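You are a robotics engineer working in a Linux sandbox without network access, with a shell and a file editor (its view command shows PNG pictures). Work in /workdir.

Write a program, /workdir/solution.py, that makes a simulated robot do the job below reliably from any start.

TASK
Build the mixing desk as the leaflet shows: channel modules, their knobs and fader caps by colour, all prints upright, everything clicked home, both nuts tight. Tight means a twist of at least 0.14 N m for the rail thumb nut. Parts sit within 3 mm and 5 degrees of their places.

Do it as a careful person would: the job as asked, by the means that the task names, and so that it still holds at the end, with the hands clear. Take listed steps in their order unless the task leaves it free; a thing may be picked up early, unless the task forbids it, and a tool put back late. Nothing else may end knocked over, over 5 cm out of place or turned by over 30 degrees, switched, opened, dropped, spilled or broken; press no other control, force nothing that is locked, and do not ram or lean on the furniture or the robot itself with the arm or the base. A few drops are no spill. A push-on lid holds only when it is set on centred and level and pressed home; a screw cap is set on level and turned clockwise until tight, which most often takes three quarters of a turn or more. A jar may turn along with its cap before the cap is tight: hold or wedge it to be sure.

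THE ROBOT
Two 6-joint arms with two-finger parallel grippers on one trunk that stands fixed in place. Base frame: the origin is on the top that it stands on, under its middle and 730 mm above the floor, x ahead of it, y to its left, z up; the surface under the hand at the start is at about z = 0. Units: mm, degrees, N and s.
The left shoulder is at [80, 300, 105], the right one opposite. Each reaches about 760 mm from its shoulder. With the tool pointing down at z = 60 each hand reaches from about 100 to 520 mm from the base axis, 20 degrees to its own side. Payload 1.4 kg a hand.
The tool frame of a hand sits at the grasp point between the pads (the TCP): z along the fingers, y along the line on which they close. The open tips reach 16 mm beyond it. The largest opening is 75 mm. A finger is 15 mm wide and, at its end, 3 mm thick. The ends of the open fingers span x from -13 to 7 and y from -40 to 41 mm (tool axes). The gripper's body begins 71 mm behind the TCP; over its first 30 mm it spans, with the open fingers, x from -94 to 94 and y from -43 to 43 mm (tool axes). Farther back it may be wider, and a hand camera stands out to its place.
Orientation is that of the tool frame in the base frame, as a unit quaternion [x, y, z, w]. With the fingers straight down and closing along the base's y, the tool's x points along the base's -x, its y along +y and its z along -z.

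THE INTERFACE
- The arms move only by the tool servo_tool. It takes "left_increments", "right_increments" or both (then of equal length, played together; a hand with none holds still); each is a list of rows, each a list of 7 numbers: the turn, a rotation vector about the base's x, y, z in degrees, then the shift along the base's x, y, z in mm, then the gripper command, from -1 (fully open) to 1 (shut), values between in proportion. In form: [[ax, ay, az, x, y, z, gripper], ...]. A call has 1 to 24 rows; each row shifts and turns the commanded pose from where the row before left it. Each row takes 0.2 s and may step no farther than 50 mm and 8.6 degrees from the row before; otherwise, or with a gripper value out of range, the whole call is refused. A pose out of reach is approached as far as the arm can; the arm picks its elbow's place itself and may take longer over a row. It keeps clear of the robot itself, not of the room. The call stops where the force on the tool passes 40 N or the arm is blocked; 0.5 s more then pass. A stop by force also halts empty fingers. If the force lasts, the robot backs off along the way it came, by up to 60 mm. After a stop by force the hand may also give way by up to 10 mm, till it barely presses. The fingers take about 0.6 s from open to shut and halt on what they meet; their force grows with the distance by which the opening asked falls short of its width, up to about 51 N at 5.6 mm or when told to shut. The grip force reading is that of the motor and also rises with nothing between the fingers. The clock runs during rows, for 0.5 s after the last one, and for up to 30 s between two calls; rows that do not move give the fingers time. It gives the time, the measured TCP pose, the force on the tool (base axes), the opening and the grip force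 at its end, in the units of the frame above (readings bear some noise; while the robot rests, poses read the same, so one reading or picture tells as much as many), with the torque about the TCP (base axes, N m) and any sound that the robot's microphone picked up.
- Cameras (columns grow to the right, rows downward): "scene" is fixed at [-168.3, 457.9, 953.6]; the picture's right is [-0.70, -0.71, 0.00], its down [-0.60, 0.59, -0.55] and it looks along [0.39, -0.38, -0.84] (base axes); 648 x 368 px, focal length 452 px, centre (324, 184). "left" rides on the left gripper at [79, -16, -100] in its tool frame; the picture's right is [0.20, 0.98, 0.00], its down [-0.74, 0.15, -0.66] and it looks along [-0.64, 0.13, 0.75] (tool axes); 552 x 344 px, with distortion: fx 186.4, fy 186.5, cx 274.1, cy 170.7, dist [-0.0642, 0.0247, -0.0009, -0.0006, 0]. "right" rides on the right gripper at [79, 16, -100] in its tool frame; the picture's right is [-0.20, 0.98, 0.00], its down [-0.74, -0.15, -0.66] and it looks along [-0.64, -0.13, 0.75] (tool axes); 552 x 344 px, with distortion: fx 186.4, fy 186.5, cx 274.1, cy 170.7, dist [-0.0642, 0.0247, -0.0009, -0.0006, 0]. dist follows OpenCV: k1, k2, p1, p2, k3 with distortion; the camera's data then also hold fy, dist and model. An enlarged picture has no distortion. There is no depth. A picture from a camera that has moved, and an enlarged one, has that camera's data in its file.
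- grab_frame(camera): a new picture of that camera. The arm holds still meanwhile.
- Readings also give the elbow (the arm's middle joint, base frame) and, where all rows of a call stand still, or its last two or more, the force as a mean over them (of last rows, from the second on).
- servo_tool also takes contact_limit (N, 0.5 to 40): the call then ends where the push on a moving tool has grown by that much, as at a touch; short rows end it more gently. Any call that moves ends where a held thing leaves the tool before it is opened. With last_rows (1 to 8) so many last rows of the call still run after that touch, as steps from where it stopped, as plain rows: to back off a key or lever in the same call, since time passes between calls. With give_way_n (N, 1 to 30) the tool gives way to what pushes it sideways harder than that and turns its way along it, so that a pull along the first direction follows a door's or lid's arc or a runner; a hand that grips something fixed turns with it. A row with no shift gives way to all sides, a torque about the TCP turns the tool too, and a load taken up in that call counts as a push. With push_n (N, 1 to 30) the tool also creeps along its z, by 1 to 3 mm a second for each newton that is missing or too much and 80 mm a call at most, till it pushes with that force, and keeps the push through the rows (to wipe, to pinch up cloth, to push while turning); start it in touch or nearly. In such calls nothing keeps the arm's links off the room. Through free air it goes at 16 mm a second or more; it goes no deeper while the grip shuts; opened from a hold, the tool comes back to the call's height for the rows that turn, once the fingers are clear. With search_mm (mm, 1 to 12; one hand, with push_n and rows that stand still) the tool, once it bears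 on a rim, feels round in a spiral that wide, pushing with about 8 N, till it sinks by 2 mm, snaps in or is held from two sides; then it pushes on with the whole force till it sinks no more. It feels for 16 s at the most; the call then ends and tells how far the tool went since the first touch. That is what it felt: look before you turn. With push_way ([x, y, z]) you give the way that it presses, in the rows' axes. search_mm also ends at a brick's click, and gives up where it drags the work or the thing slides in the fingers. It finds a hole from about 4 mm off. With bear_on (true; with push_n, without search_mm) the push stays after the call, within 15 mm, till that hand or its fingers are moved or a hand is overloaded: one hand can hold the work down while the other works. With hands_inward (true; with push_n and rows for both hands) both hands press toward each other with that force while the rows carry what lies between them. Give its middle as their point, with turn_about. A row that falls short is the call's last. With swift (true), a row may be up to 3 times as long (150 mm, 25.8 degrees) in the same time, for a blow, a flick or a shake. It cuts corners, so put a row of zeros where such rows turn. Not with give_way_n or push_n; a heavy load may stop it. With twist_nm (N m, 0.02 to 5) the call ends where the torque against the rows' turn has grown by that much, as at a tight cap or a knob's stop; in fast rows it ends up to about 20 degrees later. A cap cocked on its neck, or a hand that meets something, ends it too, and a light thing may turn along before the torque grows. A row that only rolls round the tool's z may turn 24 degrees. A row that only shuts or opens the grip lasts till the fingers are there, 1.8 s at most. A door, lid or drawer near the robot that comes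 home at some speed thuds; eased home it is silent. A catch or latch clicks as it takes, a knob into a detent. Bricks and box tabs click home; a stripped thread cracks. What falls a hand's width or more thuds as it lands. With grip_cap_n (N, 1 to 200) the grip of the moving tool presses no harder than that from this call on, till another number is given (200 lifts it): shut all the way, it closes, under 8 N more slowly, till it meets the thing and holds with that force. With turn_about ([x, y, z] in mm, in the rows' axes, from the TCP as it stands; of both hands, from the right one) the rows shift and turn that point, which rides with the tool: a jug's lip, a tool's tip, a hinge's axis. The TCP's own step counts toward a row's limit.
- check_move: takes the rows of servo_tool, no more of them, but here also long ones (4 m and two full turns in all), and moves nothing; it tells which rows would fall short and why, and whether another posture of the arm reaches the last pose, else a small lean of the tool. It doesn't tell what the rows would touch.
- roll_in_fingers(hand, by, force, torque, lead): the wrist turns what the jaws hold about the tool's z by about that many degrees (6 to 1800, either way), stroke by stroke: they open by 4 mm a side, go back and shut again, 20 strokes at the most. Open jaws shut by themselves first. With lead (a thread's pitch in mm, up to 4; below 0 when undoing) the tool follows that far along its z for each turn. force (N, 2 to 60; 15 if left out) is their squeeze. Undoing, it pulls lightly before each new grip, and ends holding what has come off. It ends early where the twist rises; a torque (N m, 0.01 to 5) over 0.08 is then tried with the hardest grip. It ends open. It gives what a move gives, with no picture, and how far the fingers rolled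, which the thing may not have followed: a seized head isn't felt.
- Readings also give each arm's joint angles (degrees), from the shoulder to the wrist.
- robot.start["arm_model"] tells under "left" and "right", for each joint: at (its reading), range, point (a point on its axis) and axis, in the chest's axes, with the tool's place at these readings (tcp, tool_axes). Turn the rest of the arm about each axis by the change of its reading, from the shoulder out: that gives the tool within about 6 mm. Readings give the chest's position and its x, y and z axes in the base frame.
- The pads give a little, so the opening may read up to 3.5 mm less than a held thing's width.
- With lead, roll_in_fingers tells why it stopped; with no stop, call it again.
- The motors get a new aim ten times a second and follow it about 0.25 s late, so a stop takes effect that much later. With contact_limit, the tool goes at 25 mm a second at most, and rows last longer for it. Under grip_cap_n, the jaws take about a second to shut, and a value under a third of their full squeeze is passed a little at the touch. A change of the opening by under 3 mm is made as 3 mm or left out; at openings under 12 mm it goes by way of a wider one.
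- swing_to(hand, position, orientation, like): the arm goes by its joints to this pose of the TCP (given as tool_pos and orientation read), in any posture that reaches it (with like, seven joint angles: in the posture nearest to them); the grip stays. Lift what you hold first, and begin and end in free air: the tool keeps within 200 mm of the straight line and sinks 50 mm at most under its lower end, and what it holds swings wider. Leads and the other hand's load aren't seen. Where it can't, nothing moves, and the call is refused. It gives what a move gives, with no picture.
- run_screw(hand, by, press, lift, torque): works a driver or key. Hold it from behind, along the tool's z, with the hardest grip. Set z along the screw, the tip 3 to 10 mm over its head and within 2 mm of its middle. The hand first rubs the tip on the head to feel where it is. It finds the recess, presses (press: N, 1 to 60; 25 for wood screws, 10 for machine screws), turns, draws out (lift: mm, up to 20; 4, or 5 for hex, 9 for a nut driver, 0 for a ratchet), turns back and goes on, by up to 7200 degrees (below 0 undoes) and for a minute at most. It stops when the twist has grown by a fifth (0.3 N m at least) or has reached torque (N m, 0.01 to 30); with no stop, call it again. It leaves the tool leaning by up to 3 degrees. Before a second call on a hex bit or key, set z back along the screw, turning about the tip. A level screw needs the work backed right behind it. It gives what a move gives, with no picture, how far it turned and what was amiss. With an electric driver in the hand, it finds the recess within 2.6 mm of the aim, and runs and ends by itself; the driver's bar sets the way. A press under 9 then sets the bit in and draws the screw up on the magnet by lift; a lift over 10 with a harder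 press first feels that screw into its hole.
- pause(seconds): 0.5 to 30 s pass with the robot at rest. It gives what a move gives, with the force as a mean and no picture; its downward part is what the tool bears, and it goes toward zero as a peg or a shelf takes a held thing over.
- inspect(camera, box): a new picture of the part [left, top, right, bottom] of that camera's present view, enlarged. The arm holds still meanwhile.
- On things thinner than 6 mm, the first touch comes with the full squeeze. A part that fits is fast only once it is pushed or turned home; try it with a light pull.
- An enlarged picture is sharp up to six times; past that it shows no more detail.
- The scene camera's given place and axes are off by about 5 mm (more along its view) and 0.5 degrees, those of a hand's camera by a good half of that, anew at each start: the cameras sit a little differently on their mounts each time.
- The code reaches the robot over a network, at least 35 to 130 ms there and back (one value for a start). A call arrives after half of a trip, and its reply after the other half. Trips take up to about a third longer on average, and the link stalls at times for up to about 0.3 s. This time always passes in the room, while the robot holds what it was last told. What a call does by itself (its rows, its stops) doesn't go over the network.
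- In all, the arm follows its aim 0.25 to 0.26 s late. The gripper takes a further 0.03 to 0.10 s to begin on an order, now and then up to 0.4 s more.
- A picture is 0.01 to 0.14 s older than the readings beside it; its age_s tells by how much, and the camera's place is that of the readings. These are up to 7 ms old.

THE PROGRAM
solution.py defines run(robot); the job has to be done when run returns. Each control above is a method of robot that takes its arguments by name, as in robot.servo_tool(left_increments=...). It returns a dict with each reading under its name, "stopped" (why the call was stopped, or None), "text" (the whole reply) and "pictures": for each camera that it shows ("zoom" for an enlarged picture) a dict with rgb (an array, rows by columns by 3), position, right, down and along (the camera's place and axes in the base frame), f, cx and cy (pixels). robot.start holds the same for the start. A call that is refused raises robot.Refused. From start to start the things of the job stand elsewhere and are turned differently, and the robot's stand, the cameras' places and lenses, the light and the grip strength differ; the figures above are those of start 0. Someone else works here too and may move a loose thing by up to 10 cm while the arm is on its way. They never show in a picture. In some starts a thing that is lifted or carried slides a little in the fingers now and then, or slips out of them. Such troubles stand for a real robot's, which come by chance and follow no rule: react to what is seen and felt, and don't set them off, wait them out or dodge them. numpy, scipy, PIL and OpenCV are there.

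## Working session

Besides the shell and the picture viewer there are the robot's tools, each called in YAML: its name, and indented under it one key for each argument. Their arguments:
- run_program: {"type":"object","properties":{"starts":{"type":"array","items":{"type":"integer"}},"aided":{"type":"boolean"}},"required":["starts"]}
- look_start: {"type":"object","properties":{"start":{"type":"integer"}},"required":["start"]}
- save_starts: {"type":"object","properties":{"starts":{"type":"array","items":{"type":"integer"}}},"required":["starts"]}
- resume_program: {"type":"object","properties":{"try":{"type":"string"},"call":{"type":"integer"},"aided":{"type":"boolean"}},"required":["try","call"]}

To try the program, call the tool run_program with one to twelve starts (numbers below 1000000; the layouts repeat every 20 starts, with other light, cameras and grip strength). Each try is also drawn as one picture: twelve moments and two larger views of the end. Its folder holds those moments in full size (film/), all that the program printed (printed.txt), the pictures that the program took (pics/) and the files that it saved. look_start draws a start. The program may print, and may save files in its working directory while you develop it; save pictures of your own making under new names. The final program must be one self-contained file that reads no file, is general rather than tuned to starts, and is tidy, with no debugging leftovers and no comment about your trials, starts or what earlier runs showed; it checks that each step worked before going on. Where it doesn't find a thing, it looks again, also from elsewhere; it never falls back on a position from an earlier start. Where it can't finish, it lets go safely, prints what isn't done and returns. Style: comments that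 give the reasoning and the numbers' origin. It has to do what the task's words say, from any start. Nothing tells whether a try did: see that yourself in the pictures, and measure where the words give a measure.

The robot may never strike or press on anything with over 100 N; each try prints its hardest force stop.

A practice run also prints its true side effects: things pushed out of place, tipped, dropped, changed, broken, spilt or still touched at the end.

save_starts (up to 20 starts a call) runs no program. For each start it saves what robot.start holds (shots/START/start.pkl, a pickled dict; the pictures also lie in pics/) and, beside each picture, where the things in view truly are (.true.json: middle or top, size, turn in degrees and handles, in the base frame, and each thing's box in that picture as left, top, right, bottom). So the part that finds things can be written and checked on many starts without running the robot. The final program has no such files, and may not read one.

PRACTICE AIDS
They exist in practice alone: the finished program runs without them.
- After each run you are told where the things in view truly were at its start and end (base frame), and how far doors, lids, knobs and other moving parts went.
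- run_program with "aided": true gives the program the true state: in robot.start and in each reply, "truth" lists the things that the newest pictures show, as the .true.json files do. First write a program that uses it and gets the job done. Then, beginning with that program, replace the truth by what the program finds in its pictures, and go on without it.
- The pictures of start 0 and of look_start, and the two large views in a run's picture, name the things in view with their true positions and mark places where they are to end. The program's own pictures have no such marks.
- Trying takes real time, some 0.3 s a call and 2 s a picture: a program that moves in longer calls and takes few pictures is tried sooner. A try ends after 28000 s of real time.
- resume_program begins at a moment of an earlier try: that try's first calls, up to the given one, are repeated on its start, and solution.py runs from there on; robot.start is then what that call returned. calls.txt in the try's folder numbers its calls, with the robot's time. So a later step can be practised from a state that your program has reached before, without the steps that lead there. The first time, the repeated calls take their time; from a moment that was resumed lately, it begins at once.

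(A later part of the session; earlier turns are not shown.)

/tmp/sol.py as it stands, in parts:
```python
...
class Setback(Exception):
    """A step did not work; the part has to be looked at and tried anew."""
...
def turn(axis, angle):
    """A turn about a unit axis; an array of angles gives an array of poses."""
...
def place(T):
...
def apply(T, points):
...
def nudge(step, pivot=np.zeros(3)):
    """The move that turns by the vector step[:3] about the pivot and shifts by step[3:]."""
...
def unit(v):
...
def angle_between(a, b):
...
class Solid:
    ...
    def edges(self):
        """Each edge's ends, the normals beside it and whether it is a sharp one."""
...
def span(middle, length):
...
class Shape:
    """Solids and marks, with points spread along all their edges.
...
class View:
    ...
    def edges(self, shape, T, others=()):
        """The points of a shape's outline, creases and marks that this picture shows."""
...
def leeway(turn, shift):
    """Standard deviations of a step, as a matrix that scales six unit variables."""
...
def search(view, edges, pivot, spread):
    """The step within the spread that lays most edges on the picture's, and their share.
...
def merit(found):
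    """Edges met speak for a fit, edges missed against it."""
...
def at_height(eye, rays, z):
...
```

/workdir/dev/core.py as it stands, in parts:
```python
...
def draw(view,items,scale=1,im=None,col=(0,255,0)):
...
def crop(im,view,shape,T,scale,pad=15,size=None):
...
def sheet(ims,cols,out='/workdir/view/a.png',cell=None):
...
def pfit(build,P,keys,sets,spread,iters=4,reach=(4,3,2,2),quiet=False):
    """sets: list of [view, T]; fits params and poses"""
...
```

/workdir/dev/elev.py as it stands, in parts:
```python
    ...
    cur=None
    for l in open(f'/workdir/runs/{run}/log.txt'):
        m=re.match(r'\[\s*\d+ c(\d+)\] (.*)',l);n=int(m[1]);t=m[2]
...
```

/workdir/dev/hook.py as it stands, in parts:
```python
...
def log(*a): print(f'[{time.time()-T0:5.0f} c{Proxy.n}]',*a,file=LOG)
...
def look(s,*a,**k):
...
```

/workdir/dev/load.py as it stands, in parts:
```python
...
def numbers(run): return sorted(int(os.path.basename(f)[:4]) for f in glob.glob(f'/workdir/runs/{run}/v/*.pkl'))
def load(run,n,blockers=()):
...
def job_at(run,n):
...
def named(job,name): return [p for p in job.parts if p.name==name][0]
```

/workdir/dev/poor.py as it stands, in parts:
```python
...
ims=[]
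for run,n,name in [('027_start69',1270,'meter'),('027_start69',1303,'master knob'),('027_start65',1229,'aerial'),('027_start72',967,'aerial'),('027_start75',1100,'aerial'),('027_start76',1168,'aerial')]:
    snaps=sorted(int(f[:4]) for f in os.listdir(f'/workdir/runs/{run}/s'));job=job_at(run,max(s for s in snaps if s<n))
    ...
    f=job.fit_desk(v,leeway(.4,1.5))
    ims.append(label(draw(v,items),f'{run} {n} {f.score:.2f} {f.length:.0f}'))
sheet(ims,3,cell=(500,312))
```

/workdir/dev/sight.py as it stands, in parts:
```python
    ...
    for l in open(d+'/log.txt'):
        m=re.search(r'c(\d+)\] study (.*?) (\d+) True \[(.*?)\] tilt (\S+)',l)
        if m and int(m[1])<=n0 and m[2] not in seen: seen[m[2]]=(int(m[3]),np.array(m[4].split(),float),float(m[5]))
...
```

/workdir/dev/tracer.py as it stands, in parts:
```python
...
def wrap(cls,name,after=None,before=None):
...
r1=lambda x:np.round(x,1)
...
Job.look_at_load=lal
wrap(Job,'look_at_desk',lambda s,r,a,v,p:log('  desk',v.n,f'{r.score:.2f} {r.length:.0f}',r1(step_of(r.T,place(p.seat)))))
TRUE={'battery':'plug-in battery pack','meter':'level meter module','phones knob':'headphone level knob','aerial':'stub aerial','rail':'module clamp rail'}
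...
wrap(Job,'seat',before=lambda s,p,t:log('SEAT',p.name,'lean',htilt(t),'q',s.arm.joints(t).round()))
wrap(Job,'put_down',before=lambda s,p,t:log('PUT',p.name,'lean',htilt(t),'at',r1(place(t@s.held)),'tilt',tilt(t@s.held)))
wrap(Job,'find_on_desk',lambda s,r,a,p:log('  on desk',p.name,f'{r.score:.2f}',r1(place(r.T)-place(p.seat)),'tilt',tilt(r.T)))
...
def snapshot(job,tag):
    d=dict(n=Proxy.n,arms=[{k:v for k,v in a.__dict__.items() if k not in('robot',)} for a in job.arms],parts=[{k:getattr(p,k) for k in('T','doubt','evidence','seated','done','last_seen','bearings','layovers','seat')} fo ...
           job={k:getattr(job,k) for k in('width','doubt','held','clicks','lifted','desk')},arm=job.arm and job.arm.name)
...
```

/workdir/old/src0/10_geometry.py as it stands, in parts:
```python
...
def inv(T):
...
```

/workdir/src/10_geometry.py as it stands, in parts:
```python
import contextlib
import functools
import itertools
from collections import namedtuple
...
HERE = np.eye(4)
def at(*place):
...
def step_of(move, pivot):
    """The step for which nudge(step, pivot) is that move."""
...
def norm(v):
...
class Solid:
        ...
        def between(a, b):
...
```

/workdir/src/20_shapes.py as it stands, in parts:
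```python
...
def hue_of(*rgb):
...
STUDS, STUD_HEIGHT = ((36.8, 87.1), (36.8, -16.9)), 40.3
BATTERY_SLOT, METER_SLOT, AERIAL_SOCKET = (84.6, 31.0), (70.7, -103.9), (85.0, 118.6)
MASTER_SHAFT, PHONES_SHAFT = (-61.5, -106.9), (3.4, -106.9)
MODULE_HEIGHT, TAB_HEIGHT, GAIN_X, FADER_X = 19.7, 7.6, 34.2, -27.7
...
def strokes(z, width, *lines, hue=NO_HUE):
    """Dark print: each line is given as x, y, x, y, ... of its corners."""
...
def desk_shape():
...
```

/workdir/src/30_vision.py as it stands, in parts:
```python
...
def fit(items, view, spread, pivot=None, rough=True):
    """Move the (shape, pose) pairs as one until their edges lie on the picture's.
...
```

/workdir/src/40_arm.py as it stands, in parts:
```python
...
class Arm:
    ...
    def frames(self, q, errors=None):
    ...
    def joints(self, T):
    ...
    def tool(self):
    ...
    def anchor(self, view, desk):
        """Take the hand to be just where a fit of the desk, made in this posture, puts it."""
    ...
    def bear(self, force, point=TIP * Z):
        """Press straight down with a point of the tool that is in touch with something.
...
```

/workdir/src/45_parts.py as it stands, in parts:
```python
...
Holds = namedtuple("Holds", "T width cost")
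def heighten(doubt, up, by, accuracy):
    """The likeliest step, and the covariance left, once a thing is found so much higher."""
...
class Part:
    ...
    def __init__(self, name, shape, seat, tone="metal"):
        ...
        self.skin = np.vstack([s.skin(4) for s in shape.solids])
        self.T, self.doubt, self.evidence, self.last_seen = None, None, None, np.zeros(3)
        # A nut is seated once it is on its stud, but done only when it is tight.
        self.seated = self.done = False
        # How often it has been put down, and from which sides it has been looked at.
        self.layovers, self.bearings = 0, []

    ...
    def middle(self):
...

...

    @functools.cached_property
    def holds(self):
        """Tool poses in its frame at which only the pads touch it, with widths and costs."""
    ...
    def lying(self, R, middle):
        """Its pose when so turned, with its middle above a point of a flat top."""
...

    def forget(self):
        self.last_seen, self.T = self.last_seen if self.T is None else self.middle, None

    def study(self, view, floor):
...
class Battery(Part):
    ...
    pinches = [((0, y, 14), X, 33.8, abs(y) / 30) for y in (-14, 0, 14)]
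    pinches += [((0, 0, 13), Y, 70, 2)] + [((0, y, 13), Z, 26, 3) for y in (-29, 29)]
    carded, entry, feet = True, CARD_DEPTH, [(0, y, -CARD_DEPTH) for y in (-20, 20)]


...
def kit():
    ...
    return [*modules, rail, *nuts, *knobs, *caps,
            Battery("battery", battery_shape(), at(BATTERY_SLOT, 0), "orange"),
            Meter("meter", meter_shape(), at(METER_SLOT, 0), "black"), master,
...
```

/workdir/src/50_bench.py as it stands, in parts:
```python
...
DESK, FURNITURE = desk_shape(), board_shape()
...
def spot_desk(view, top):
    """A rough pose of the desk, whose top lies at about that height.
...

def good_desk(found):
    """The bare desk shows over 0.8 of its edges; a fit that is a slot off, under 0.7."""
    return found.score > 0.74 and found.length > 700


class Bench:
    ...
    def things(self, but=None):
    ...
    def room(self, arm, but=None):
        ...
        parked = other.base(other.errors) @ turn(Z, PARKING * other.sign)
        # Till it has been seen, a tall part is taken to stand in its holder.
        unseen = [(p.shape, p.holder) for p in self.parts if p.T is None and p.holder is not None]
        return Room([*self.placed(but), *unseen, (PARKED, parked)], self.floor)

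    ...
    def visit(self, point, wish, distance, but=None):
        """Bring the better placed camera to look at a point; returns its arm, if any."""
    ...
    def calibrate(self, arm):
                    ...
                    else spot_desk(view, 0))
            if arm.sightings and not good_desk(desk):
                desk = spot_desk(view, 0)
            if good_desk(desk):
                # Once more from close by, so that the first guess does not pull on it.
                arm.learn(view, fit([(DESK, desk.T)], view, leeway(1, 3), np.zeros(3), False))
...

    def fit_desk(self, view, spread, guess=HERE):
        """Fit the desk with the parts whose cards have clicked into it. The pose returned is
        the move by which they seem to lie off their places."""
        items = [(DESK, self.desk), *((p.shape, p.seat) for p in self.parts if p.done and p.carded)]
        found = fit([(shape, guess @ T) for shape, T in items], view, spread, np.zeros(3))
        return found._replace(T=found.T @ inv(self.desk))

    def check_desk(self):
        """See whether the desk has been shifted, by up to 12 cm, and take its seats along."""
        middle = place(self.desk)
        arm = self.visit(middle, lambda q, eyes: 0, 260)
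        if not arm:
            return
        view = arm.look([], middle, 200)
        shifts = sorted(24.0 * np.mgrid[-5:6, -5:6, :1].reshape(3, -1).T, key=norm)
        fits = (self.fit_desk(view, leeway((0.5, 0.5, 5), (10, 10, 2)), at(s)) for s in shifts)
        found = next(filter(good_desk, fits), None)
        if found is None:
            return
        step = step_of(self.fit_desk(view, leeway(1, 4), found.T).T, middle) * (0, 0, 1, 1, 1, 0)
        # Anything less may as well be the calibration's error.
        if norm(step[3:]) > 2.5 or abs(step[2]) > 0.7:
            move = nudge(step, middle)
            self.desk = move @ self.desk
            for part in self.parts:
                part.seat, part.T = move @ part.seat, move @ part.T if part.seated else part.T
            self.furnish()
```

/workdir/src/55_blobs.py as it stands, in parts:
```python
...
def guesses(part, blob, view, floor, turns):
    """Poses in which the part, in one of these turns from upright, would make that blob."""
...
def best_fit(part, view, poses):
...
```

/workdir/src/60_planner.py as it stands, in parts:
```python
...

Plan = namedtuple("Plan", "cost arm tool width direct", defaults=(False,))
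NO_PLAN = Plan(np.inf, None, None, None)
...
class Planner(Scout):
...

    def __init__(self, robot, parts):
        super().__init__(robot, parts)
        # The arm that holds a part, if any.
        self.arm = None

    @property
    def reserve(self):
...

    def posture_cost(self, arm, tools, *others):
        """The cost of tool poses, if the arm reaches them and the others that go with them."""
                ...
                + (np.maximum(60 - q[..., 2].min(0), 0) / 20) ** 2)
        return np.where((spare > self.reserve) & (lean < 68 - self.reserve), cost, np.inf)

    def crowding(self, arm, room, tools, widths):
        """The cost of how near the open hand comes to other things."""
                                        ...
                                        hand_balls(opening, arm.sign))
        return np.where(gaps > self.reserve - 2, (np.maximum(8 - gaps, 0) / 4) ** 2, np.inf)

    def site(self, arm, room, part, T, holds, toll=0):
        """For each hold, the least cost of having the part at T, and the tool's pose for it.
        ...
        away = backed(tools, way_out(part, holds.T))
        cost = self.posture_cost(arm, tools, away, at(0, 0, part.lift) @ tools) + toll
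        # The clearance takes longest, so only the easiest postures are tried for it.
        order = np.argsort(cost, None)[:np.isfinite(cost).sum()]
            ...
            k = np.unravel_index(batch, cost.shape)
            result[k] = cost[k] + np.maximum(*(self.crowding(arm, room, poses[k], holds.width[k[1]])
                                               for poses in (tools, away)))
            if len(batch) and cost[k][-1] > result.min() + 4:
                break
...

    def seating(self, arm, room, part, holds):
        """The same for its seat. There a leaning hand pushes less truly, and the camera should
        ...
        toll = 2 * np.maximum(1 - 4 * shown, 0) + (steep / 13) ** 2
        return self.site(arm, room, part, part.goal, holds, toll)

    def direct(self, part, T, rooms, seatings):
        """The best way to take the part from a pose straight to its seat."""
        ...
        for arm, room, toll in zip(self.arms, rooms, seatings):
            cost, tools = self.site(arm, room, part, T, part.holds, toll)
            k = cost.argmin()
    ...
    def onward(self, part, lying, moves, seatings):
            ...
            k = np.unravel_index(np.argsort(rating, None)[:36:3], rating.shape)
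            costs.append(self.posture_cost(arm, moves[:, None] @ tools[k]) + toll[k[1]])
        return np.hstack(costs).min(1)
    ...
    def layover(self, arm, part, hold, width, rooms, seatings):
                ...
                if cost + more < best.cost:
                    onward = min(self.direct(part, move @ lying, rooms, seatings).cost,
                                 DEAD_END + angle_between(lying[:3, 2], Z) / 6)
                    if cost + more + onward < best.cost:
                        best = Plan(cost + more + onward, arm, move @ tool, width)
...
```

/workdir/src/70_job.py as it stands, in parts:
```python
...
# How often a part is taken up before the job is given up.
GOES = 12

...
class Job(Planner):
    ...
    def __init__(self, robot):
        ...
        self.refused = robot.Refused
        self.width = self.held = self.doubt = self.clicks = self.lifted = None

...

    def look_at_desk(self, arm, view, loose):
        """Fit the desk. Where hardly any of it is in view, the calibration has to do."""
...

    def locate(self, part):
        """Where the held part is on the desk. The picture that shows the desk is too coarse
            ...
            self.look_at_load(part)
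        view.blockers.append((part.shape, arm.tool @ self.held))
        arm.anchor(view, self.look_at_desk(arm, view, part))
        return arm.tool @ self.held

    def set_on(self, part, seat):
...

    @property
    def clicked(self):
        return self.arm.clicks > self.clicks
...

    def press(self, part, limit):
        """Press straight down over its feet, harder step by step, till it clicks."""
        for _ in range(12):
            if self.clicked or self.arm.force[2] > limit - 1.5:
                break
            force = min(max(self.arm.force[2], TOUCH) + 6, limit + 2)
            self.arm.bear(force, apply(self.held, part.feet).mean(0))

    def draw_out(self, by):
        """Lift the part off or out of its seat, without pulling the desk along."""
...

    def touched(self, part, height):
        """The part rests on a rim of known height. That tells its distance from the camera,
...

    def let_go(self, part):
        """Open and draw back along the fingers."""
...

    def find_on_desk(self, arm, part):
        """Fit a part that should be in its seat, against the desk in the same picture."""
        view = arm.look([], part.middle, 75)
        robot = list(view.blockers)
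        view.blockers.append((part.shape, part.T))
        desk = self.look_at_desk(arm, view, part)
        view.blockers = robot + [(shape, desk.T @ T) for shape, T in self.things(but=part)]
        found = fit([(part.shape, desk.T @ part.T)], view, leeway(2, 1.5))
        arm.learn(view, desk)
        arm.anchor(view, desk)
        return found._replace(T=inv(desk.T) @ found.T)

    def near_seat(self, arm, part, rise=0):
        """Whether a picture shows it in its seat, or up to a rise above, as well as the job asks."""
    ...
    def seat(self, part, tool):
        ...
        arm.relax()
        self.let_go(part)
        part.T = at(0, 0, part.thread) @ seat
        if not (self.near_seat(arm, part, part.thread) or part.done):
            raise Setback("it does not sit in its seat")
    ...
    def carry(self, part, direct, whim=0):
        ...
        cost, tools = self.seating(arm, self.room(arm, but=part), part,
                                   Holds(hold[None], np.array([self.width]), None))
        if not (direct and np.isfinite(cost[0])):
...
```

```bash
cd /workdir/dev; tail -n +1 ../runs/027_start69/log.txt | grep "PUT meter" | cut -c1-120 | tail -2; python - <<'EOF'
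from load import *
job=job_at('027_start69',1291);f=open('/workdir/runs/027_start69/trail.pkl','rb');a=job.arms[1]
while True:
    try: r=pickle.load(f)
    except EOFError: break
    if r[1]>=1301:
        print(r[1],r[2],'aim0',r[3].round(),'q',r[5].round(),'tool',place(a.frames(r[5])[5]).round(),'F',r[6].round(),r[8])
for p in job.parts:
    if not p.done: print(p.name,None if p.T is None else p.middle.round())
goal=a.joints(at(0,0,25.8)@at(20,-460,-47+21.7)@turn(Y,180));print(goal)
EOF
tail -8 ../runs/027_start69/calls.txt | cut -c1-200; sed -n 316,334p ../src/40_arm.py
```

```text
[ 3183 c1224] PUT meter lean 7 at [  20.  -464.3  -36.6] tilt 23.0
[ 3323 c1275] PUT meter lean 7 at [  20.  -455.7  -36.6] tilt 23.0
1302 right aim0 [ 29.  20.  97.  65.  -1. -28.] q [ 45.  28.  75.  77.   3. 106.] tool [ -62. -107.   47.] F [-1. -0. -1.] 33.4
1304 right aim0 [ 45.  28.  75.  77.   3. 106.] q [ 45.  28.  75.  77.   3. 106.] tool [ -62. -107.   47.] F [-0. -1. -1.] 33.4
1305 right aim0 [ 45.  28.  75.  77.   3. 106.] q [ 45.  28.  75.  78.   3. 106.] tool [ -62. -107.   48.] F [0. 1. 1.] 33.4
1306 right aim0 [ 45.  28.  75.  77.   3. 106.] q [-12.  16. 103.  61.   2.  94.] tool [  17. -457.    5.] F [-0. -1.  9.] 33.4
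1307 right aim0 [-12.  16. 102.  61.   2.  94.] q [-13.  17. 103.  60.   1.  92.] tool [  15. -458.   -2.] F [-1. -2. 11.] 33.4
1308 right aim0 [-13.  17. 103.  60.   1.  92.] q [-13.  17. 103.  60.   1.  92.] tool [  15. -458.   -2.] F [-1.  0.  8.] 33.4
1309 right aim0 [-13.  17. 103.  60.   1.  92.] q [-13.  17. 103.  61.   1.  92.] tool [  16. -458.   -2.] F [-2. -1.  9.] 33.4
1310 right aim0 [-13.  17. 103.  60.   1.  92.] q [-13.  17. 103.  61.   1.  92.] tool [  16. -458.   -1.] F [0. 0. 2.] 42.3
1311 right aim0 [-13.  17. 103.  60.   1.  92.] q [-13.  15.  98.  67.   1.  92.] tool [  14. -459.   29.] F [-1.  0. -0.] 42.3
1312 right aim0 [-13.  15.  97.  68.   1.  92.] q [-13.  15.  98.  68.   1.  92.] tool [  14. -459.   29.] F [0. 0. 0.] 48.3
1313 right aim0 [-13.  15.  97.  68.   1.  92.] q [-13.  15.  94.  72.   1.  92.] tool [  13. -459.   50.] F [-0.  0. -1.] 48.3
master knob [ -42. -291.  -29.]
phones knob [ -42. -208.  -30.]
aerial [  22. -320.   21.]
[-5.1  28.47 86.25 66.45  0.24 -4.52]
1306 1760.8 s servo_tool
1307 1762.3 s servo_tool
1308 1763.3 s servo_tool
1309 1764.3 s servo_tool
1310 1765.8 s servo_tool
1311 1767.4 s servo_tool
1312 1768.4 s servo_tool
1313 1769.6 s servo_tool
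                           tucked, tucked - 20 * SHOULDER,
                           lookouts()[np.argsort(detours)[:1500:50]]])
        return stops[spare_range(stops) >= min(spare_range(ends).min(), 0)]

    def travel(self, room, goal):
        """Go to the joint angles by the shortest way that stays clear. The legs between
        waypoints are checked only as they come into question."""
        if spare_range(goal) < -1.5:
            raise Setback(f"the {self.name} arm cannot reach")
        hand = np.vstack([hand_balls(round(max(self.opening, self.span)), self.sign), self.load])
        ends = np.array([self.aim, goal])
        tight, tips = self.clearance(room, ends, hand), place(self.frames(ends)[5])
        stops, lack, least = self.waypoints(ends), {}, {}
        cost = norm(stops[:, None] - stops) + 3
        while True:
            before, legs = shortest_path(cost, indices=0, return_predecessors=True)[1], [(1, 1)]
            while legs[0][0]:
                legs.insert(0, (before[legs[0][0]], legs[0][0]))
            legs.pop()
```

```bash
cd /workdir; rm -rf bak_027; cp -r src bak_027; cd dev; cat > slot.py <<'EOF'
from load import *
import core
sets=[];cs=[]
for run in ['027_start60','027_start62','027_start67','027_start72','027_start79']:
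    job=job_at(run,int(sorted(os.listdir(f'/workdir/runs/{run}/s'))[0][:4]))
    for n in numbers(run):
        if n>50: break
        v=load(run,n);a=job.arms[v.d['arm']=='right']
        s=[x for x in a.sightings if abs(x[0]-v.d['q']).max()<1e-6]
        if s: sets.append([v,v.T@s[0][1]])
def build(P):
    core.BATTERY_SLOT=(P['bx'],P['by']);core.METER_SLOT=(P['mx'],P['my']);core.AERIAL_SOCKET=(P['ax'],P['ay'])
    core.MASTER_SHAFT=(P['sx'],P['sy']);core.PHONES_SHAFT=(P['px'],P['py'])
    return desk_shape()
P=dict(bx=84.6,by=31,mx=70.7,my=-103.9,ax=85,ay=118.6,sx=-61.5,sy=-106.9,px=3.4,py=-106.9)
import io,contextlib
P=pfit(build,P,list(P),sets,leeway(1,3),iters=2,reach=(3,2),quiet=True);print({k:round(x,2) for k,x in P.items()})
EOF
python slot.py
cat > card.py <<'EOF'
from load import *
run='027_start75';job=job_at(run,845 if os.path.exists(f'/workdir/runs/{run}/s/0845.pkl') else max(int(f[:4]) for f in os.listdir(f'/workdir/runs/{run}/s') if int(f[:4])<=845));P=named(job,'battery')
ims=[]
for n in (71,120,122,124,126,849):
    v=load(run,n);f=fit([(P.shape,P.T)],v,ASTRAY)
    ims+=[crop(draw(v,[],2),v,P.shape,f.T,2),crop(draw(v,[(P.shape,f.T)],2),v,P.shape,f.T,2)]
sheet(ims,4,cell=(360,300))
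EOF
python card.py
```

```text
{'bx': 84.89, 'by': 31.04, 'mx': 71.04, 'my': -104.13, 'ax': 84.54, 'ay': 118.72, 'sx': -61.13, 'sy': -106.63, 'px': 3.53, 'py': -106.64}
```

View /workdir/view/a.png

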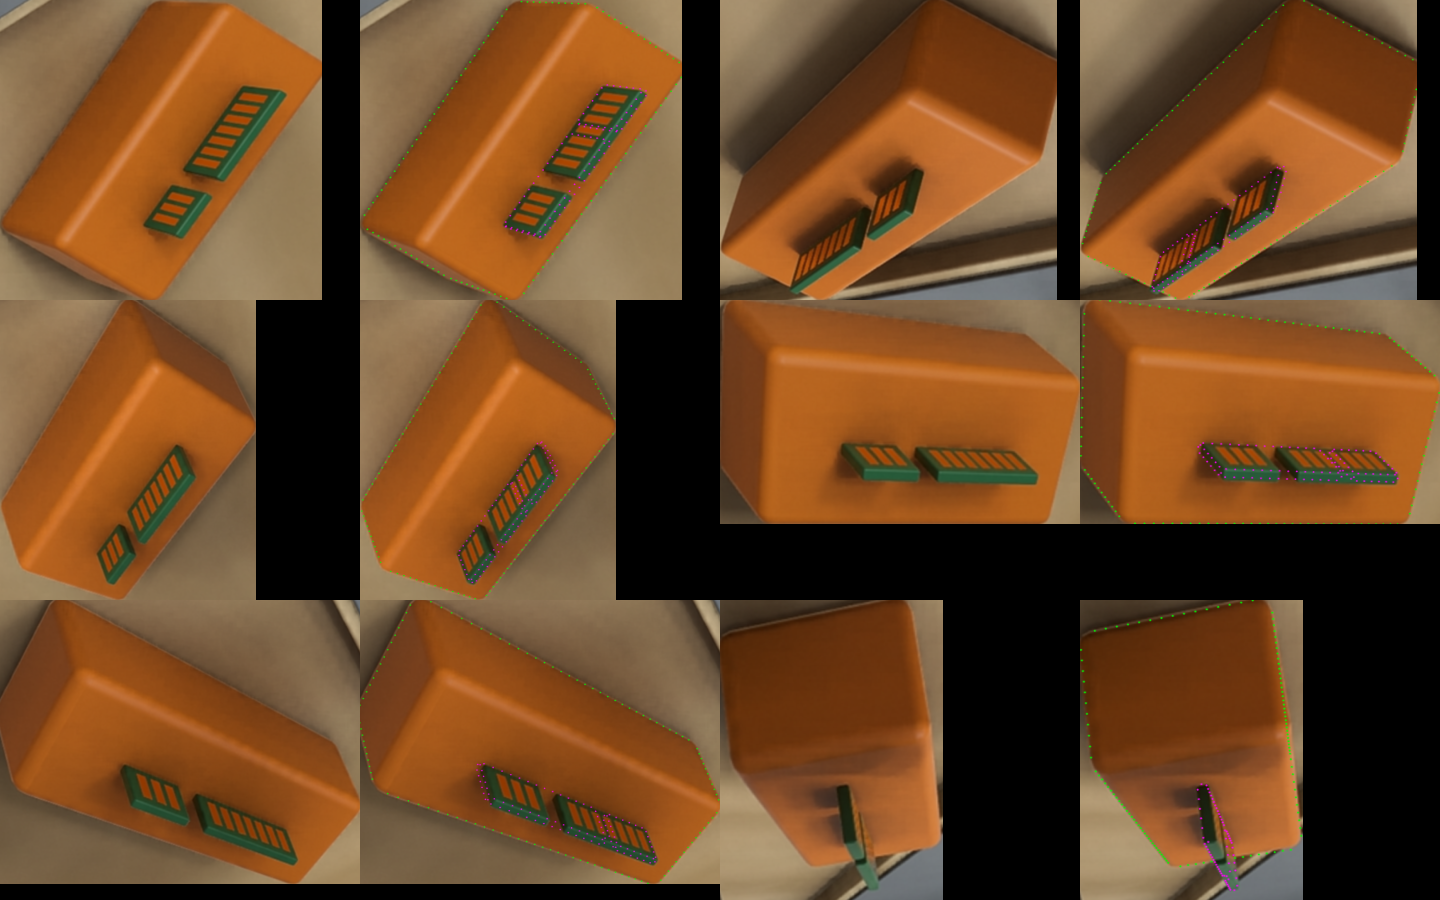

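```bash
cd /workdir/dev; cat > card2.py <<'EOF'
from load import *
import re
def shape(seen,hue,tip):
    stems = [(0.9, y, 9.3, y) for y in (26.4, 7.9, 0.7, -4.3, -12.4)]
    bars = [(8.6, 11.4, 8.6, -10), (5.1, -5.2, 5.1, -9.8), (1.6, -5.2, 1.6, -10)]
    word = strokes(26, 1.6, *stems, *bars, (0.9, 18.2, 9.3, 15.1, 0.9, 11.9),(0.9, -22.8, 4.3, -22.8), (9.3, -19.7, 4.3, -22.8, 9.3, -25.9))
    body = box((-16.9, 16.9), (-35, 35), (0, 26), 2, hue=ORANGE)
    return Shape([body,*(box(span(0,1.6),y,(-11,0),seen=seen,hue=hue) for y in((-20.5,6.5),(9.5,20.5)))],word)
G=hue_of(40,110,70);GO=unit(G-ORANGE)
V=[shape(.3,NO_HUE,0),shape(1,G,0),shape(1,GO,0),shape(2,GO,0)]
for run in('027_start75','027_start64','027_start76','027_start65'):
    L=[l for l in open(f'/workdir/runs/{run}/log.txt') if 'study battery' in l and 'True' in l]
    snaps=sorted(int(f[:4]) for f in os.listdir(f'/workdir/runs/{run}/s'))
    for l in L:
        n=int(l.split('study battery ')[1].split()[0]);mid=np.array([float(x) for x in re.search(r'True \[(.*?)\]',l)[1].split()]);tl=float(re.search(r'tilt (\S+)',l)[1])
        v=load(run,n);job=job_at(run,snaps[0]);P=named(job,'battery')
        if tl<20: continue
        poses=[T for T in guesses(P,Blob('orange',at_height(v.eye,mid-v.eye,BOARD),0,30),v,job.floor,[R for R in P.rests if abs(angle_between(R[:3,2],Z)-tl)<15])]
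        f=best_fit(P,v,poses)
        if f is None or f.score<.6: continue
        out=[]
        for S in V:
            m=[merit(fit([(S,f.T@F)],v,leeway(2,2))) for F in (HERE,turn(Z,180))];out.append(m[0]-m[1])
        print(run[-2:],n,'tilt',tl,f'{f.score:.2f}',np.round(out),'y axis',f.T[:3,1].round(1))
EOF
python card2.py
```

```text
75 71 tilt 179.4 0.74 [ 2. 11.  5. 11.] y axis [ 0.9  0.5 -0. ]
75 120 tilt 179.2 0.82 [ 1. -5.  0. 35.] y axis [0.9 0.5 0. ]
75 122 tilt 179.2 0.82 [-2.  3.  2.  5.] y axis [ 0.9  0.5 -0. ]
75 124 tilt 179.4 0.92 [1. 0. 5. 9.] y axis [0.9 0.5 0. ]
75 126 tilt 179.3 0.84 [1. 4. 3. 4.] y axis [-0.9 -0.5 -0. ]
75 849 tilt 179.4 0.77 [ 1.  4. -0.  2.] y axis [-0.9 -0.5 -0. ]
75 875 tilt 89.7 0.83 [ 0.  0. -0.  0.] y axis [ 0. -0. -1.]
75 877 tilt 90.4 0.92 [ 1. -2. -4. -3.] y axis [ 0. -0. -1.]
75 879 tilt 90.1 0.80 [156. 156. 156. 156.] y axis [-0.  0.  1.]
75 881 tilt 90.3 0.70 [127. 127. 128. 130.] y axis [0. 0. 1.]
75 903 tilt 88.8 0.93 [ 0. -2. -2. -3.] y axis [-0. -0. -1.]
75 905 tilt 90.0 0.89 [  2.   1.  -5. -12.] y axis [ 0. -0. -1.]
75 907 tilt 89.6 0.84 [1. 2. 4. 7.] y axis [-0.  0. -1.]
75 911 tilt 89.5 0.79 [138. 138. 138. 138.] y axis [ 0. -0.  1.]
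75 915 tilt 89.6 0.75 [148. 149. 149. 149.] y axis [0. 0. 1.]
75 935 tilt 89.6 0.76 [149. 148. 150. 152.] y axis [ 0. -0.  1.]
75 940 tilt 90.0 0.73 [131. 132. 132. 133.] y axis [ 0. -0.  1.]
75 964 tilt 179.1 0.83 [1. 5. 4. 6.] y axis [-0.6  0.8  0. ]
75 966 tilt 179.4 0.91 [2. 2. 3. 9.] y axis [ 0.6 -0.8 -0. ]
75 968 tilt 179.6 0.72 [ 1.  8.  7. 21.] y axis [ 0.6 -0.8 -0. ]
75 970 tilt 179.6 0.72 [  0. -17. -14.  15.] y axis [-0.6  0.8 -0. ]
75 972 tilt 179.4 0.90 [2. 5. 4. 9.] y axis [ 0.6 -0.8 -0. ]
75 974 tilt 179.0 0.88 [ 2.  7.  9. 12.] y axis [ 0.6 -0.8 -0. ]
64 897 tilt 90.2 0.88 [-0. -2. -1. -2.] y axis [-0. -0. -1.]
64 900 tilt 90.2 0.76 [138. 138. 138. 138.] y axis [0. 0. 1.]
64 902 tilt 91.2 0.79 [2. 2. 3. 9.] y axis [-0. -0. -1.]
64 922 tilt 89.5 0.75 [128. 126. 126. 125.] y axis [0. 0. 1.]
64 925 tilt 90.0 0.79 [149. 149. 149. 148.] y axis [0. 0. 1.]
64 946 tilt 89.9 0.73 [154. 153. 152. 148.] y axis [0. 0. 1.]
64 949 tilt 90.2 0.70 [139. 138. 140. 142.] y axis [-0.  0.  1.]
64 986 tilt 33.8 0.71 [101. 101. 101. 101.] y axis [-0.9  0.5  0. ]
64 988 tilt 34.9 0.77 [136. 135. 135. 134.] y axis [-0.9  0.5  0. ]
64 991 tilt 36.0 0.75 [142. 142. 142. 142.] y axis [-0.9  0.5 -0. ]
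76 76 tilt 89.4 0.87 [ 1. -0.  1.  8.] y axis [-0.7 -0.7  0. ]
76 126 tilt 89.9 0.81 [  3.   3.   4. -17.] y axis [-0.7 -0.7  0. ]
76 128 tilt 89.7 0.80 [  0.   2.   2. -20.] y axis [-0.7 -0.7  0. ]
76 130 tilt 89.5 0.86 [-2.  1. -8. -6.] y axis [ 0.7  0.7 -0. ]
76 132 tilt 89.9 0.74 [-2. -6. -5. -7.] y axis [-0.7 -0.7  0. ]
76 865 tilt 92.1 0.82 [ -2.  -8.  -8. -18.] y axis [-0.7 -0.7 -0. ]
76 889 tilt 35.5 0.79 [136. 136. 136. 136.] y axis [ 0. -1.  0.]
76 891 tilt 34.8 0.80 [152. 152. 152. 152.] y axis [ 0. -1.  0.]
65 63 tilt 90.1 0.87 [ -0.  -5.  -5. -16.] y axis [-0.4 -0.9  0. ]
65 96 tilt 89.2 0.79 [ 1. -3. -4. -8.] y axis [-0.4 -0.9  0. ]
65 98 tilt 89.3 0.81 [ 3.  8. 10. 18.] y axis [-0.4 -0.9  0. ]
65 100 tilt 89.3 0.85 [ 3. 11. 10. 15.] y axis [-0.4 -0.9  0. ]
65 102 tilt 90.0 0.84 [  1.  -4.  -7. -25.] y axis [-0.4 -0.9  0. ]
65 949 tilt 90.2 0.85 [-6.  2.  4.  6.] y axis [0.4 0.9 0. ]
65 973 tilt 35.2 0.75 [138. 138. 138. 138.] y axis [1. 0. 0.]
65 977 tilt 35.6 0.71 [130. 130. 130. 130.] y axis [ 1.  0. -0.]
65 1067 tilt 35.3 0.84 [173. 173. 173. 173.] y axis [-0.9  0.5  0. ]
65 1069 tilt 35.4 0.72 [124. 124. 124. 124.] y axis [-0.9  0.5  0. ]
```

```bash
cd /workdir; PYTHONPATH=tools python - <<'EOF'
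from ed import *
sub('src/10_geometry.py',('import contextlib\n','import contextlib\nimport copy\n'))
sub('src/20_shapes.py',('''(84.6, 31.0), (70.7, -103.9), (85.0, 118.6)''','''(84.9, 31.1), (70.9, -104.0), (84.8, 118.7)'''),
('''(-61.5, -106.9), (3.4, -106.9)''','''(-61.2, -106.8), (3.6, -106.8)'''))
sub('src/30_vision.py',('''    @functools.cached_property
    def tones(self):''','''    def behind(self, blockers):
        """The same view with more things that may hide others."""
        view = copy.copy(self)
        view.blockers = [*self.blockers, *blockers]
        return view

    @functools.cached_property
    def tones(self):'''))
sub('src/45_parts.py',
('''        self.T, self.doubt, self.evidence, self.last_seen = None, None, None, np.zeros(3)
''','''        self.T, self.doubt, self.evidence, self.last_seen = None, None, None, np.zeros(3)
        # While it has not been seen, the arms keep clear of where it is likely to be.
        self.likely = self.holder
'''),
('''    def forget(self):
        self.last_seen, self.T = self.last_seen if self.T is None else self.middle, None
''','''    def forget(self, nearby=False):
        if self.T is not None:
            self.last_seen, self.likely, self.T = self.middle, self.T if nearby else None, None
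'''),
('''    pinches += [((0, 0, 13), Y, 70, 2)] + [''','''    pinches += [((0, 0, 13), Y, 70, 7)] + ['''),
('''at(BATTERY_SLOT, 0), "orange"),''','''at(BATTERY_SLOT, 0) @ at(0.6, 0.7, 0), "orange"),'''))
sub('src/50_bench.py',
('''def good_desk(found):
    """The bare desk shows over 0.8 of its edges; a fit that is a slot off, under 0.7."""
    return found.score > 0.74 and found.length > 700
''','''def good_desk(found, least=0.6):
    return found.score > least and found.length > 700
'''),
('''        # Till it has been seen, a tall part is taken to stand in its holder.
        unseen = [(p.shape, p.holder) for p in self.parts if p.T is None and p.holder is not None]
''','''        unseen = [(p.shape, p.likely) for p in self.parts if p.T is None and p.likely is not None]
'''),
('''            if arm.sightings and not good_desk(desk):
                desk = spot_desk(view, 0)
            if good_desk(desk):
''','''            # Enlarged, the bare desk shows over 0.8 of its edges, and a false fit under 0.7.
            if arm.sightings and not good_desk(desk, 0.74):
                desk = spot_desk(view, 0)
            if good_desk(desk, 0.74):
'''))
between('src/50_bench.py','    def fit_desk(self','        # Anything less may','''    def fit_desk(self, view, spread, guess=HERE):
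        """Fit the desk with the parts whose cards have clicked into it. The pose returned is
        the move by which they seem to lie off their places."""
        items, others = [(DESK, guess @ self.desk)], []
        for part in self.parts:
            if part.done and part.carded:
                items.append((part.shape, guess @ part.seat))
            elif part.T is not None:
                others.append((part.shape, guess @ part.T if part.seated else part.T))
        found = fit(items, view.behind(others), spread, np.zeros(3))
        return found._replace(T=found.T @ inv(self.desk))

    def check_desk(self):
        """See whether the desk has been shifted, by up to 12 cm, and take its seats along."""
        middle = place(self.desk)
        arm = self.visit(middle, lambda q, eyes: 0, 260)
        if not arm:
            return
        view, spread = arm.look([], middle, 200), leeway((0.5, 0.5, 5), (10, 10, 2))
        found = self.fit_desk(view, spread)
        if not good_desk(found, 0.7):
            shifts = 24.0 * np.mgrid[-5:6, -5:6, :1].reshape(3, -1).T
            found = max((self.fit_desk(view, spread, at(s)) for s in shifts), key=merit)
        found = self.fit_desk(view, leeway(1, 4), found.T)
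        step = step_of(found.T, middle) * (0, 0, 1, 1, 1, 0)
''')
sub('src/50_bench.py',('''        if norm(step[3:]) > 2.5 or abs(step[2]) > 0.7:''','''        if good_desk(found) and (norm(step[3:]) > 3 or abs(step[2]) > 0.7):'''))
EOF
sed -n '/def fit_desk/,$p' src/50_bench.py; cat tools/ed.py
```

```text
    def fit_desk(self, view, spread, guess=HERE):
        """Fit the desk with the parts whose cards have clicked into it. The pose returned is
        the move by which they seem to lie off their places."""
        items, others = [(DESK, guess @ self.desk)], []
        for part in self.parts:
            if part.done and part.carded:
                items.append((part.shape, guess @ part.seat))
            elif part.T is not None:
                others.append((part.shape, guess @ part.T if part.seated else part.T))
        found = fit(items, view.behind(others), spread, np.zeros(3))
        return found._replace(T=found.T @ inv(self.desk))

    def check_desk(self):
        """See whether the desk has been shifted, by up to 12 cm, and take its seats along."""
        middle = place(self.desk)
        arm = self.visit(middle, lambda q, eyes: 0, 260)
        if not arm:
            return
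        view, spread = arm.look([], middle, 200), leeway((0.5, 0.5, 5), (10, 10, 2))
        found = self.fit_desk(view, spread)
        if not good_desk(found, 0.7):
            shifts = 24.0 * np.mgrid[-5:6, -5:6, :1].reshape(3, -1).T
            found = max((self.fit_desk(view, spread, at(s)) for s in shifts), key=merit)
        found = self.fit_desk(view, leeway(1, 4), found.T)
        step = step_of(found.T, middle) * (0, 0, 1, 1, 1, 0)
        # Anything less may as well be the calibration's error.
        if good_desk(found) and (norm(step[3:]) > 3 or abs(step[2]) > 0.7):
            move = nudge(step, middle)
            self.desk = move @ self.desk
            for part in self.parts:
                part.seat, part.T = move @ part.seat, move @ part.T if part.seated else part.T
            self.furnish()
def sub(f,*pairs):
    f='/workdir/src/'+f if '/' not in f else f
    s=open(f).read()
    for a,b in pairs:
        assert a in s,(f,a);s=s.replace(a,b)
    open(f,'w').write(s)
def between(f,a,b,new):
    f='/workdir/src/'+f if '/' not in f else f
    s=open(f).read();i=s.index(a);j=s.index(b,i+1) if b else len(s);open(f,'w').write(s[:i]+new+s[j:])
```

```bash
cd /workdir; PYTHONPATH=tools python - <<'EOF'
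from ed import *
sub('20_shapes.py',('''MASTER_SHAFT, PHONES_SHAFT =''','''BATTERY_SEAT = (85.5, 31.8)
MASTER_SHAFT, PHONES_SHAFT ='''))
sub('45_parts.py',('at(BATTERY_SLOT, 0) @ at(0.6, 0.7, 0)','at(BATTERY_SEAT, 0)'))
J='70_job.py'
sub(J,('GOES = 12','GOES = 20'))
between(J,'    def look_at_desk','    def locate','''    def look_at_desk(self, arm, view):
        """Fit the desk. Where it shows poorly, the calibration has to do."""
        near, far = (self.fit_desk(view, spread) for spread in (arm.spread(), leeway(1.5, 5)))
        desk = far if far.score > max(near.score + 0.05, 0.6) else near
        if desk.score > 0.4:
            return desk
        # Chance alone meets up to a third of the edges.
        if desk.score < 0.33 and desk.length > 600:
            raise Setback("the desk is not where it was")
        return desk._replace(T=HERE, information=np.zeros((6, 6)))

''')
sub(J,('''        view.blockers.append((part.shape, arm.tool @ self.held))
        arm.anchor(view, self.look_at_desk(arm, view, part))
        return arm.tool @ self.held
''','''        part.T = arm.tool @ self.held
        arm.anchor(view, self.look_at_desk(arm, view))
        return arm.tool @ self.held
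'''))
between(J,'    def press(self','    def draw_out','''    def press(self, part, limit):
        """Press straight down over its feet, harder step by step, till it clicks. Friction
        may swallow a good deal of the force asked for, so it is the reading that counts."""
        asked = max(self.arm.force[2], TOUCH)
        while not self.clicked and self.arm.force[2] < limit - 1.5 and asked < 1.5 * limit + 6:
            asked += np.clip(limit + 1 - self.arm.force[2], 2.5, 5)
            self.arm.bear(asked, apply(self.held, part.feet).mean(0))

''')
between(J,'    def touched(self','    def let_go','''    def touched(self, rise, part):
        """A rim of known height shows the part to be so much higher than it seemed. That tells
        its distance from the camera, which the pictures leave in doubt."""
        step, self.doubt = heighten(self.doubt + FIRM ** 2, self.arm.tool[2, :3], rise, 0.6)
        self.held = nudge(step, apply(self.held, part.shape.centre)) @ self.held

    def insert(self, part, seat):
        """Feel the part into its seat; a push fit is then pushed on till it clicks."""
        rim, misses, jams = place(seat)[2] + part.entry, [], 0
        while len(misses) < TRIES and jams < 2:
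            self.set_on(part, at(likeliest(misses), 0) @ seat)
            self.touch()
            self.press(part, min(PROBE, part.push))
            if self.clicked:
                return
            T = self.locate(part)
            misses.append((place(T) - place(seat))[:2])
            depth = rim - place(T)[2]
            # On the rim it may seem up to 4 mm deep, by its chamfer and the picture's error.
            if depth > min(0.4 * (part.entry - part.thread), 4.5):
                self.press(part, part.push)
                if self.clicked or not part.push:
                    return
            if depth < 0.55 * part.entry:
                self.touched(depth, part)
            else:
                jams += 1
            self.draw_out(rim + HOVER + 2 - place(self.arm.tool @ self.held)[2])
        raise Setback("it does not go in")

''')
between(J,'    def find_on_desk','    def near_seat','''    def find_on_desk(self, arm, part):
        """Fit a part that should be in its seat, against the desk in the same picture."""
        view = arm.look([], part.middle, 75)
        desk = self.look_at_desk(arm, view)
        others = [(shape, desk.T @ T) for shape, T in self.things(but=part)]
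        found = fit([(part.shape, desk.T @ part.T)], view.behind(others), leeway(2, 1.5))
        arm.anchor(view, desk)
        return found._replace(T=inv(desk.T) @ found.T)

''')
sub(J,('if not (self.near_seat(arm, part, part.thread) or part.done):','if not (part.done or self.near_seat(arm, part, part.thread)):'),
('''        self.let_go(part)
        part.forget()
''','''        self.let_go(part)
        part.forget(nearby=True)
'''))
P='60_planner.py'
between(P,'    @property\n    def reserve','    def posture_cost','')
sub(P,
('''Plan = namedtuple''','''# Millimetres and degrees kept in hand, since it is not known how a part will sit in the
# fingers, and even less how it will lie once it has been put down.
RESERVE, LYING_RESERVE = 1.5, 4.0

Plan = namedtuple'''),
('''    def __init__(self, robot, parts):
        super().__init__(robot, parts)
        # The arm that holds a part, if any.
        self.arm = None

''',''),
('def posture_cost(self, arm, tools, *others):','def posture_cost(self, arm, tools, *others, reserve=RESERVE):'),
('(spare > self.reserve) & (lean < 68 - self.reserve)','(spare > reserve) & (lean < 68 - reserve)'),
('def crowding(self, arm, room, tools, widths):','def crowding(self, arm, room, tools, widths, reserve=RESERVE):'),
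('gaps > self.reserve - 2','gaps > reserve - 2'),
('def site(self, arm, room, part, T, holds, toll=0):','def site(self, arm, room, part, T, holds, toll, reserve=RESERVE):'),
('''        cost = self.posture_cost(arm, tools, away, at(0, 0, part.lift) @ tools) + toll
''','''        raised = at(0, 0, part.lift) @ tools
        cost = toll + self.posture_cost(arm, tools, away, raised, reserve=reserve)
'''),
('''            result[k] = cost[k] + np.maximum(*(self.crowding(arm, room, poses[k], holds.width[k[1]])
                                               for poses in (tools, away)))
''','''            result[k] = cost[k] + np.maximum(*(
                self.crowding(arm, room, T[k], holds.width[k[1]], reserve) for T in (tools, away)))
'''),
('def seating(self, arm, room, part, holds):','def seating(self, arm, room, part, holds, reserve=RESERVE):'),
('part.goal, holds, toll)','part.goal, holds, toll, reserve)'),
('def direct(self, part, T, rooms, seatings):','def direct(self, part, T, rooms, seatings, reserve=RESERVE):'),
('''            cost, tools = self.site(arm, room, part, T, part.holds, toll)''','''            cost, tools = self.site(arm, room, part, T, part.holds, toll, reserve)'''),
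('''            costs.append(self.posture_cost(arm, moves[:, None] @ tools[k]) + toll[k[1]])''','''            costs.append(toll[k[1]] + self.posture_cost(arm, moves[:, None] @ tools[k],
                                                        reserve=LYING_RESERVE))'''),
('''                    onward = min(self.direct(part, move @ lying, rooms, seatings).cost,
                                 DEAD_END + angle_between(lying[:3, 2], Z) / 6)
''','''                    onward = self.direct(part, move @ lying, rooms, seatings, LYING_RESERVE).cost
                    onward = min(onward, DEAD_END + angle_between(lying[:3, 2], Z) / 6)
'''))
sub(J,('''        self.width = self.held =''','''        self.arm = self.width = self.held ='''),
('''Holds(hold[None], np.array([self.width]), None))''','''Holds(hold[None], np.array([self.width]), None), reserve=0)'''))
sub('/workdir/dev/tracer.py',("lambda s,r,a,v,p:log('  desk',v.n,f'{r.score:.2f} {r.length:.0f}',r1(step_of(r.T,place(p.seat))))","lambda s,r,a,v:log('  desk',v.n,f'{r.score:.2f} {r.length:.0f}',r1(step_of(r.T,place(a.tool))))"),
("wrap(Job,'put_down'","wrap(Job,'seat',lambda s,r,p,t:p.push and log('HOME',p.name,'click'))\nwrap(Job,'put_down'"),
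("'layovers','seat')","'layovers','seat','likely')"))
EOF
cat dev/dry.py
```

```text
"""dry.py RUN.. : plan the whole job from the first snapshot, with a perfect robot"""
import sys;sys.path.insert(0,'/workdir/dev')
import core
from load import *
from cmp import first
OUT=[];STAT={}
def say(*a): OUT.append(' '.join(map(str,a)))
def htilt(T): return round(float(angle_between(T[:3,2],-Z)))
def play(s,path,rest=1,**k): s.q=s.aim=np.array(path[-1]);s.opening=max(s.span,20)
Arm.play=play;Arm.look=lambda *a,**k:None
Scout.inspect=lambda s,a,p:True
Scout.confirm=lambda *a,**k:None
def find(s,p):
    if p.T is None: p.T=p.was
Scout.find=find
Job.check_grip=lambda s:None
def lal(s,p,v): s.arm.load=balls(apply(s.held,p.skin[::3]),2);s.arm.opening=s.width
Job.look_at_load=lal
def seen(s,arm,part):
    fr=arm.frames(arm.q);v=View(arm.lens,arm.camera(arm.q),[(UPPER_ARM,fr[1]),(hand_shape(round(s.width+1)),fr[5]),*[(p.shape,p.T) for p in s.parts if p.seated],(part.shape,arm.tool@s.held)])
    e=v.edges(DESK,HERE);return int(e.weight@e.length)
def insert(s,p,seat):
    s.arm.glide(at(0,0,p.entry+3)@seat@inv(s.held));say(f'S{htilt(s.arm.tool)}',f'v{seen(s,s.arm,p)}' if p.name in('battery','aerial','meter') else '');s.arm.glide(seat@inv(s.held));s.arm.clicks+=bool(p.push)
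Job.insert=insert;Job.near_seat=lambda *a,**k:True;Job.press=lambda *a,**k:False;Job.ease=lambda *a,**k:None
def forget(p):
    if p.T is None: return
    T=p.T;up=T[2,:3];R=max((r@s for r in p.rests[not p.stands:] for s in p.same),key=lambda R:R[2,:3]@up)
    c=apply(T,p.shape.centre);Q=nudge(np.r_[swing(T[:3,:3]@R[2,:3],Z),0,0,0])@at(-place(T))@T
    p.was=p.lying(Q,np.r_[c[:2],JOB.floor.height_at(c)]) if p.moved else T;p.moved=False;p.T=None
Part.forget=forget;Part.moved=False
_pd=Job.set_down
def pd(s,p): say('PUT',int(angle_between((s.arm.tool@s.held)[:3,2],Z)));p.moved=True;_pd(s,p)
Job.set_down=pd
def tighten(s,p):
    arm,tools=s.stroke(p);arm.span=open_for(22);s.go(arm,arm.joints(backed(tools[0],BACK)));p.T=p.seat;p.done=True;say(f'str{len(tools)}')
Job.tighten=tighten
_ch=Planner.choose
def ch(s,p,w):
    r=_ch(s,p,w);say(f'{r.arm.name[0].upper()}{r.cost:.1f}/{htilt(r.tool)}');return r
Planner.choose=ch
core.print=lambda *a:say('!'+str(a[0]).split(': ',1)[-1])
def tidy(job,run):
    """stand-ins for what the survey missed"""
    from cmp import key
    s=int(run.split('start')[1]);TR=[(key(t['name']),apply(inv(desk_true(s)),np.array(t['centre'],float)),t) for t in truth(s)]
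    for p in job.parts:
        if p.holder is not None: p.T=p.holder
        c=[t for t in TR if t[0]==p.name or t[0]=='nut' and 'nut' in p.name]
        if p.name=='rail':
            _,m,t=c[0];R=turn(Z,t['yaw']-90)
            if t['tilt']>80: R=R@turn(Y,90)
            elif t['tilt']>2: R=R@turn(X,t['tilt']*np.sign((R[:3,1])[0]))
            p.T=at(m)@R@at(-p.shape.centre)
        if p.T is None:
            c=[t for t in c if all(o.T is None or norm(o.middle-t[1])>12 for o in job.parts)]
            m=c[0][1] if c else np.array([-40,-290,0.]) if 'master' in p.name else np.array([-185,-313,0.]) if 'knob' in p.name else np.array([147,-402,0.])
            p.T=p.lying(HERE if c or 'master' in p.name else turn(Y,90),np.r_[m[:2],job.floor.height_at(m)])
def dry(run,only=None):
    global JOB
    JOB=job=job_at(run,first(run)[0]);tidy(job,run);t0=time.time();res=[]
    for p in job.parts:
        OUT.clear();t=time.time()
        if only and not any(o in p.name for o in only): p.T=p.seat;p.seated=p.done=True;job.furnish();continue
        job.parts,parts=job.parts,job.parts;hold=[q for q in parts if not q.done and q is not p]
        for q in hold: q.done=True
        try: job.assemble()
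        except Setback as e: say('FAIL');p.T=p.seat;p.seated=p.done=True;job.arm=None;job.furnish();[setattr(a,'load',a.load[:0]) or play(a,[job.parking(a)]) for a in job.arms]
        for q in hold: q.done=False
        line=' '.join(OUT)
        if only or '!' in line or 'PUT' in line or ' v' in line or float(line.split('/')[0][1:])>4.5: res.append(f'   {p.name}: {line[:230]}'+(f' [{time.time()-t:.0f}s]' if time.time()-t>8 else ''))
    return '\n'.join([f'{run} {time.time()-t0:.0f}s',*res])
ALL=[os.path.basename(d) for r in('023','024','025') for d in sorted(glob.glob(f'/workdir/runs/{r}_*')) if glob.glob(d+'/s/*')]
if __name__=='__main__':
    import multiprocessing as mp,functools
    a=sys.argv[1:];only=a[1].split(',') if len(a)>1 else None
    runs=ALL if a[0]=='all' else [r for r in ALL if r.split('start')[1] in a[0].split(',')]
    with mp.Pool(2) as P:
        for r in P.imap(functools.partial(dry,only=only),runs): print(r.replace('  ',' '),flush=True)
```

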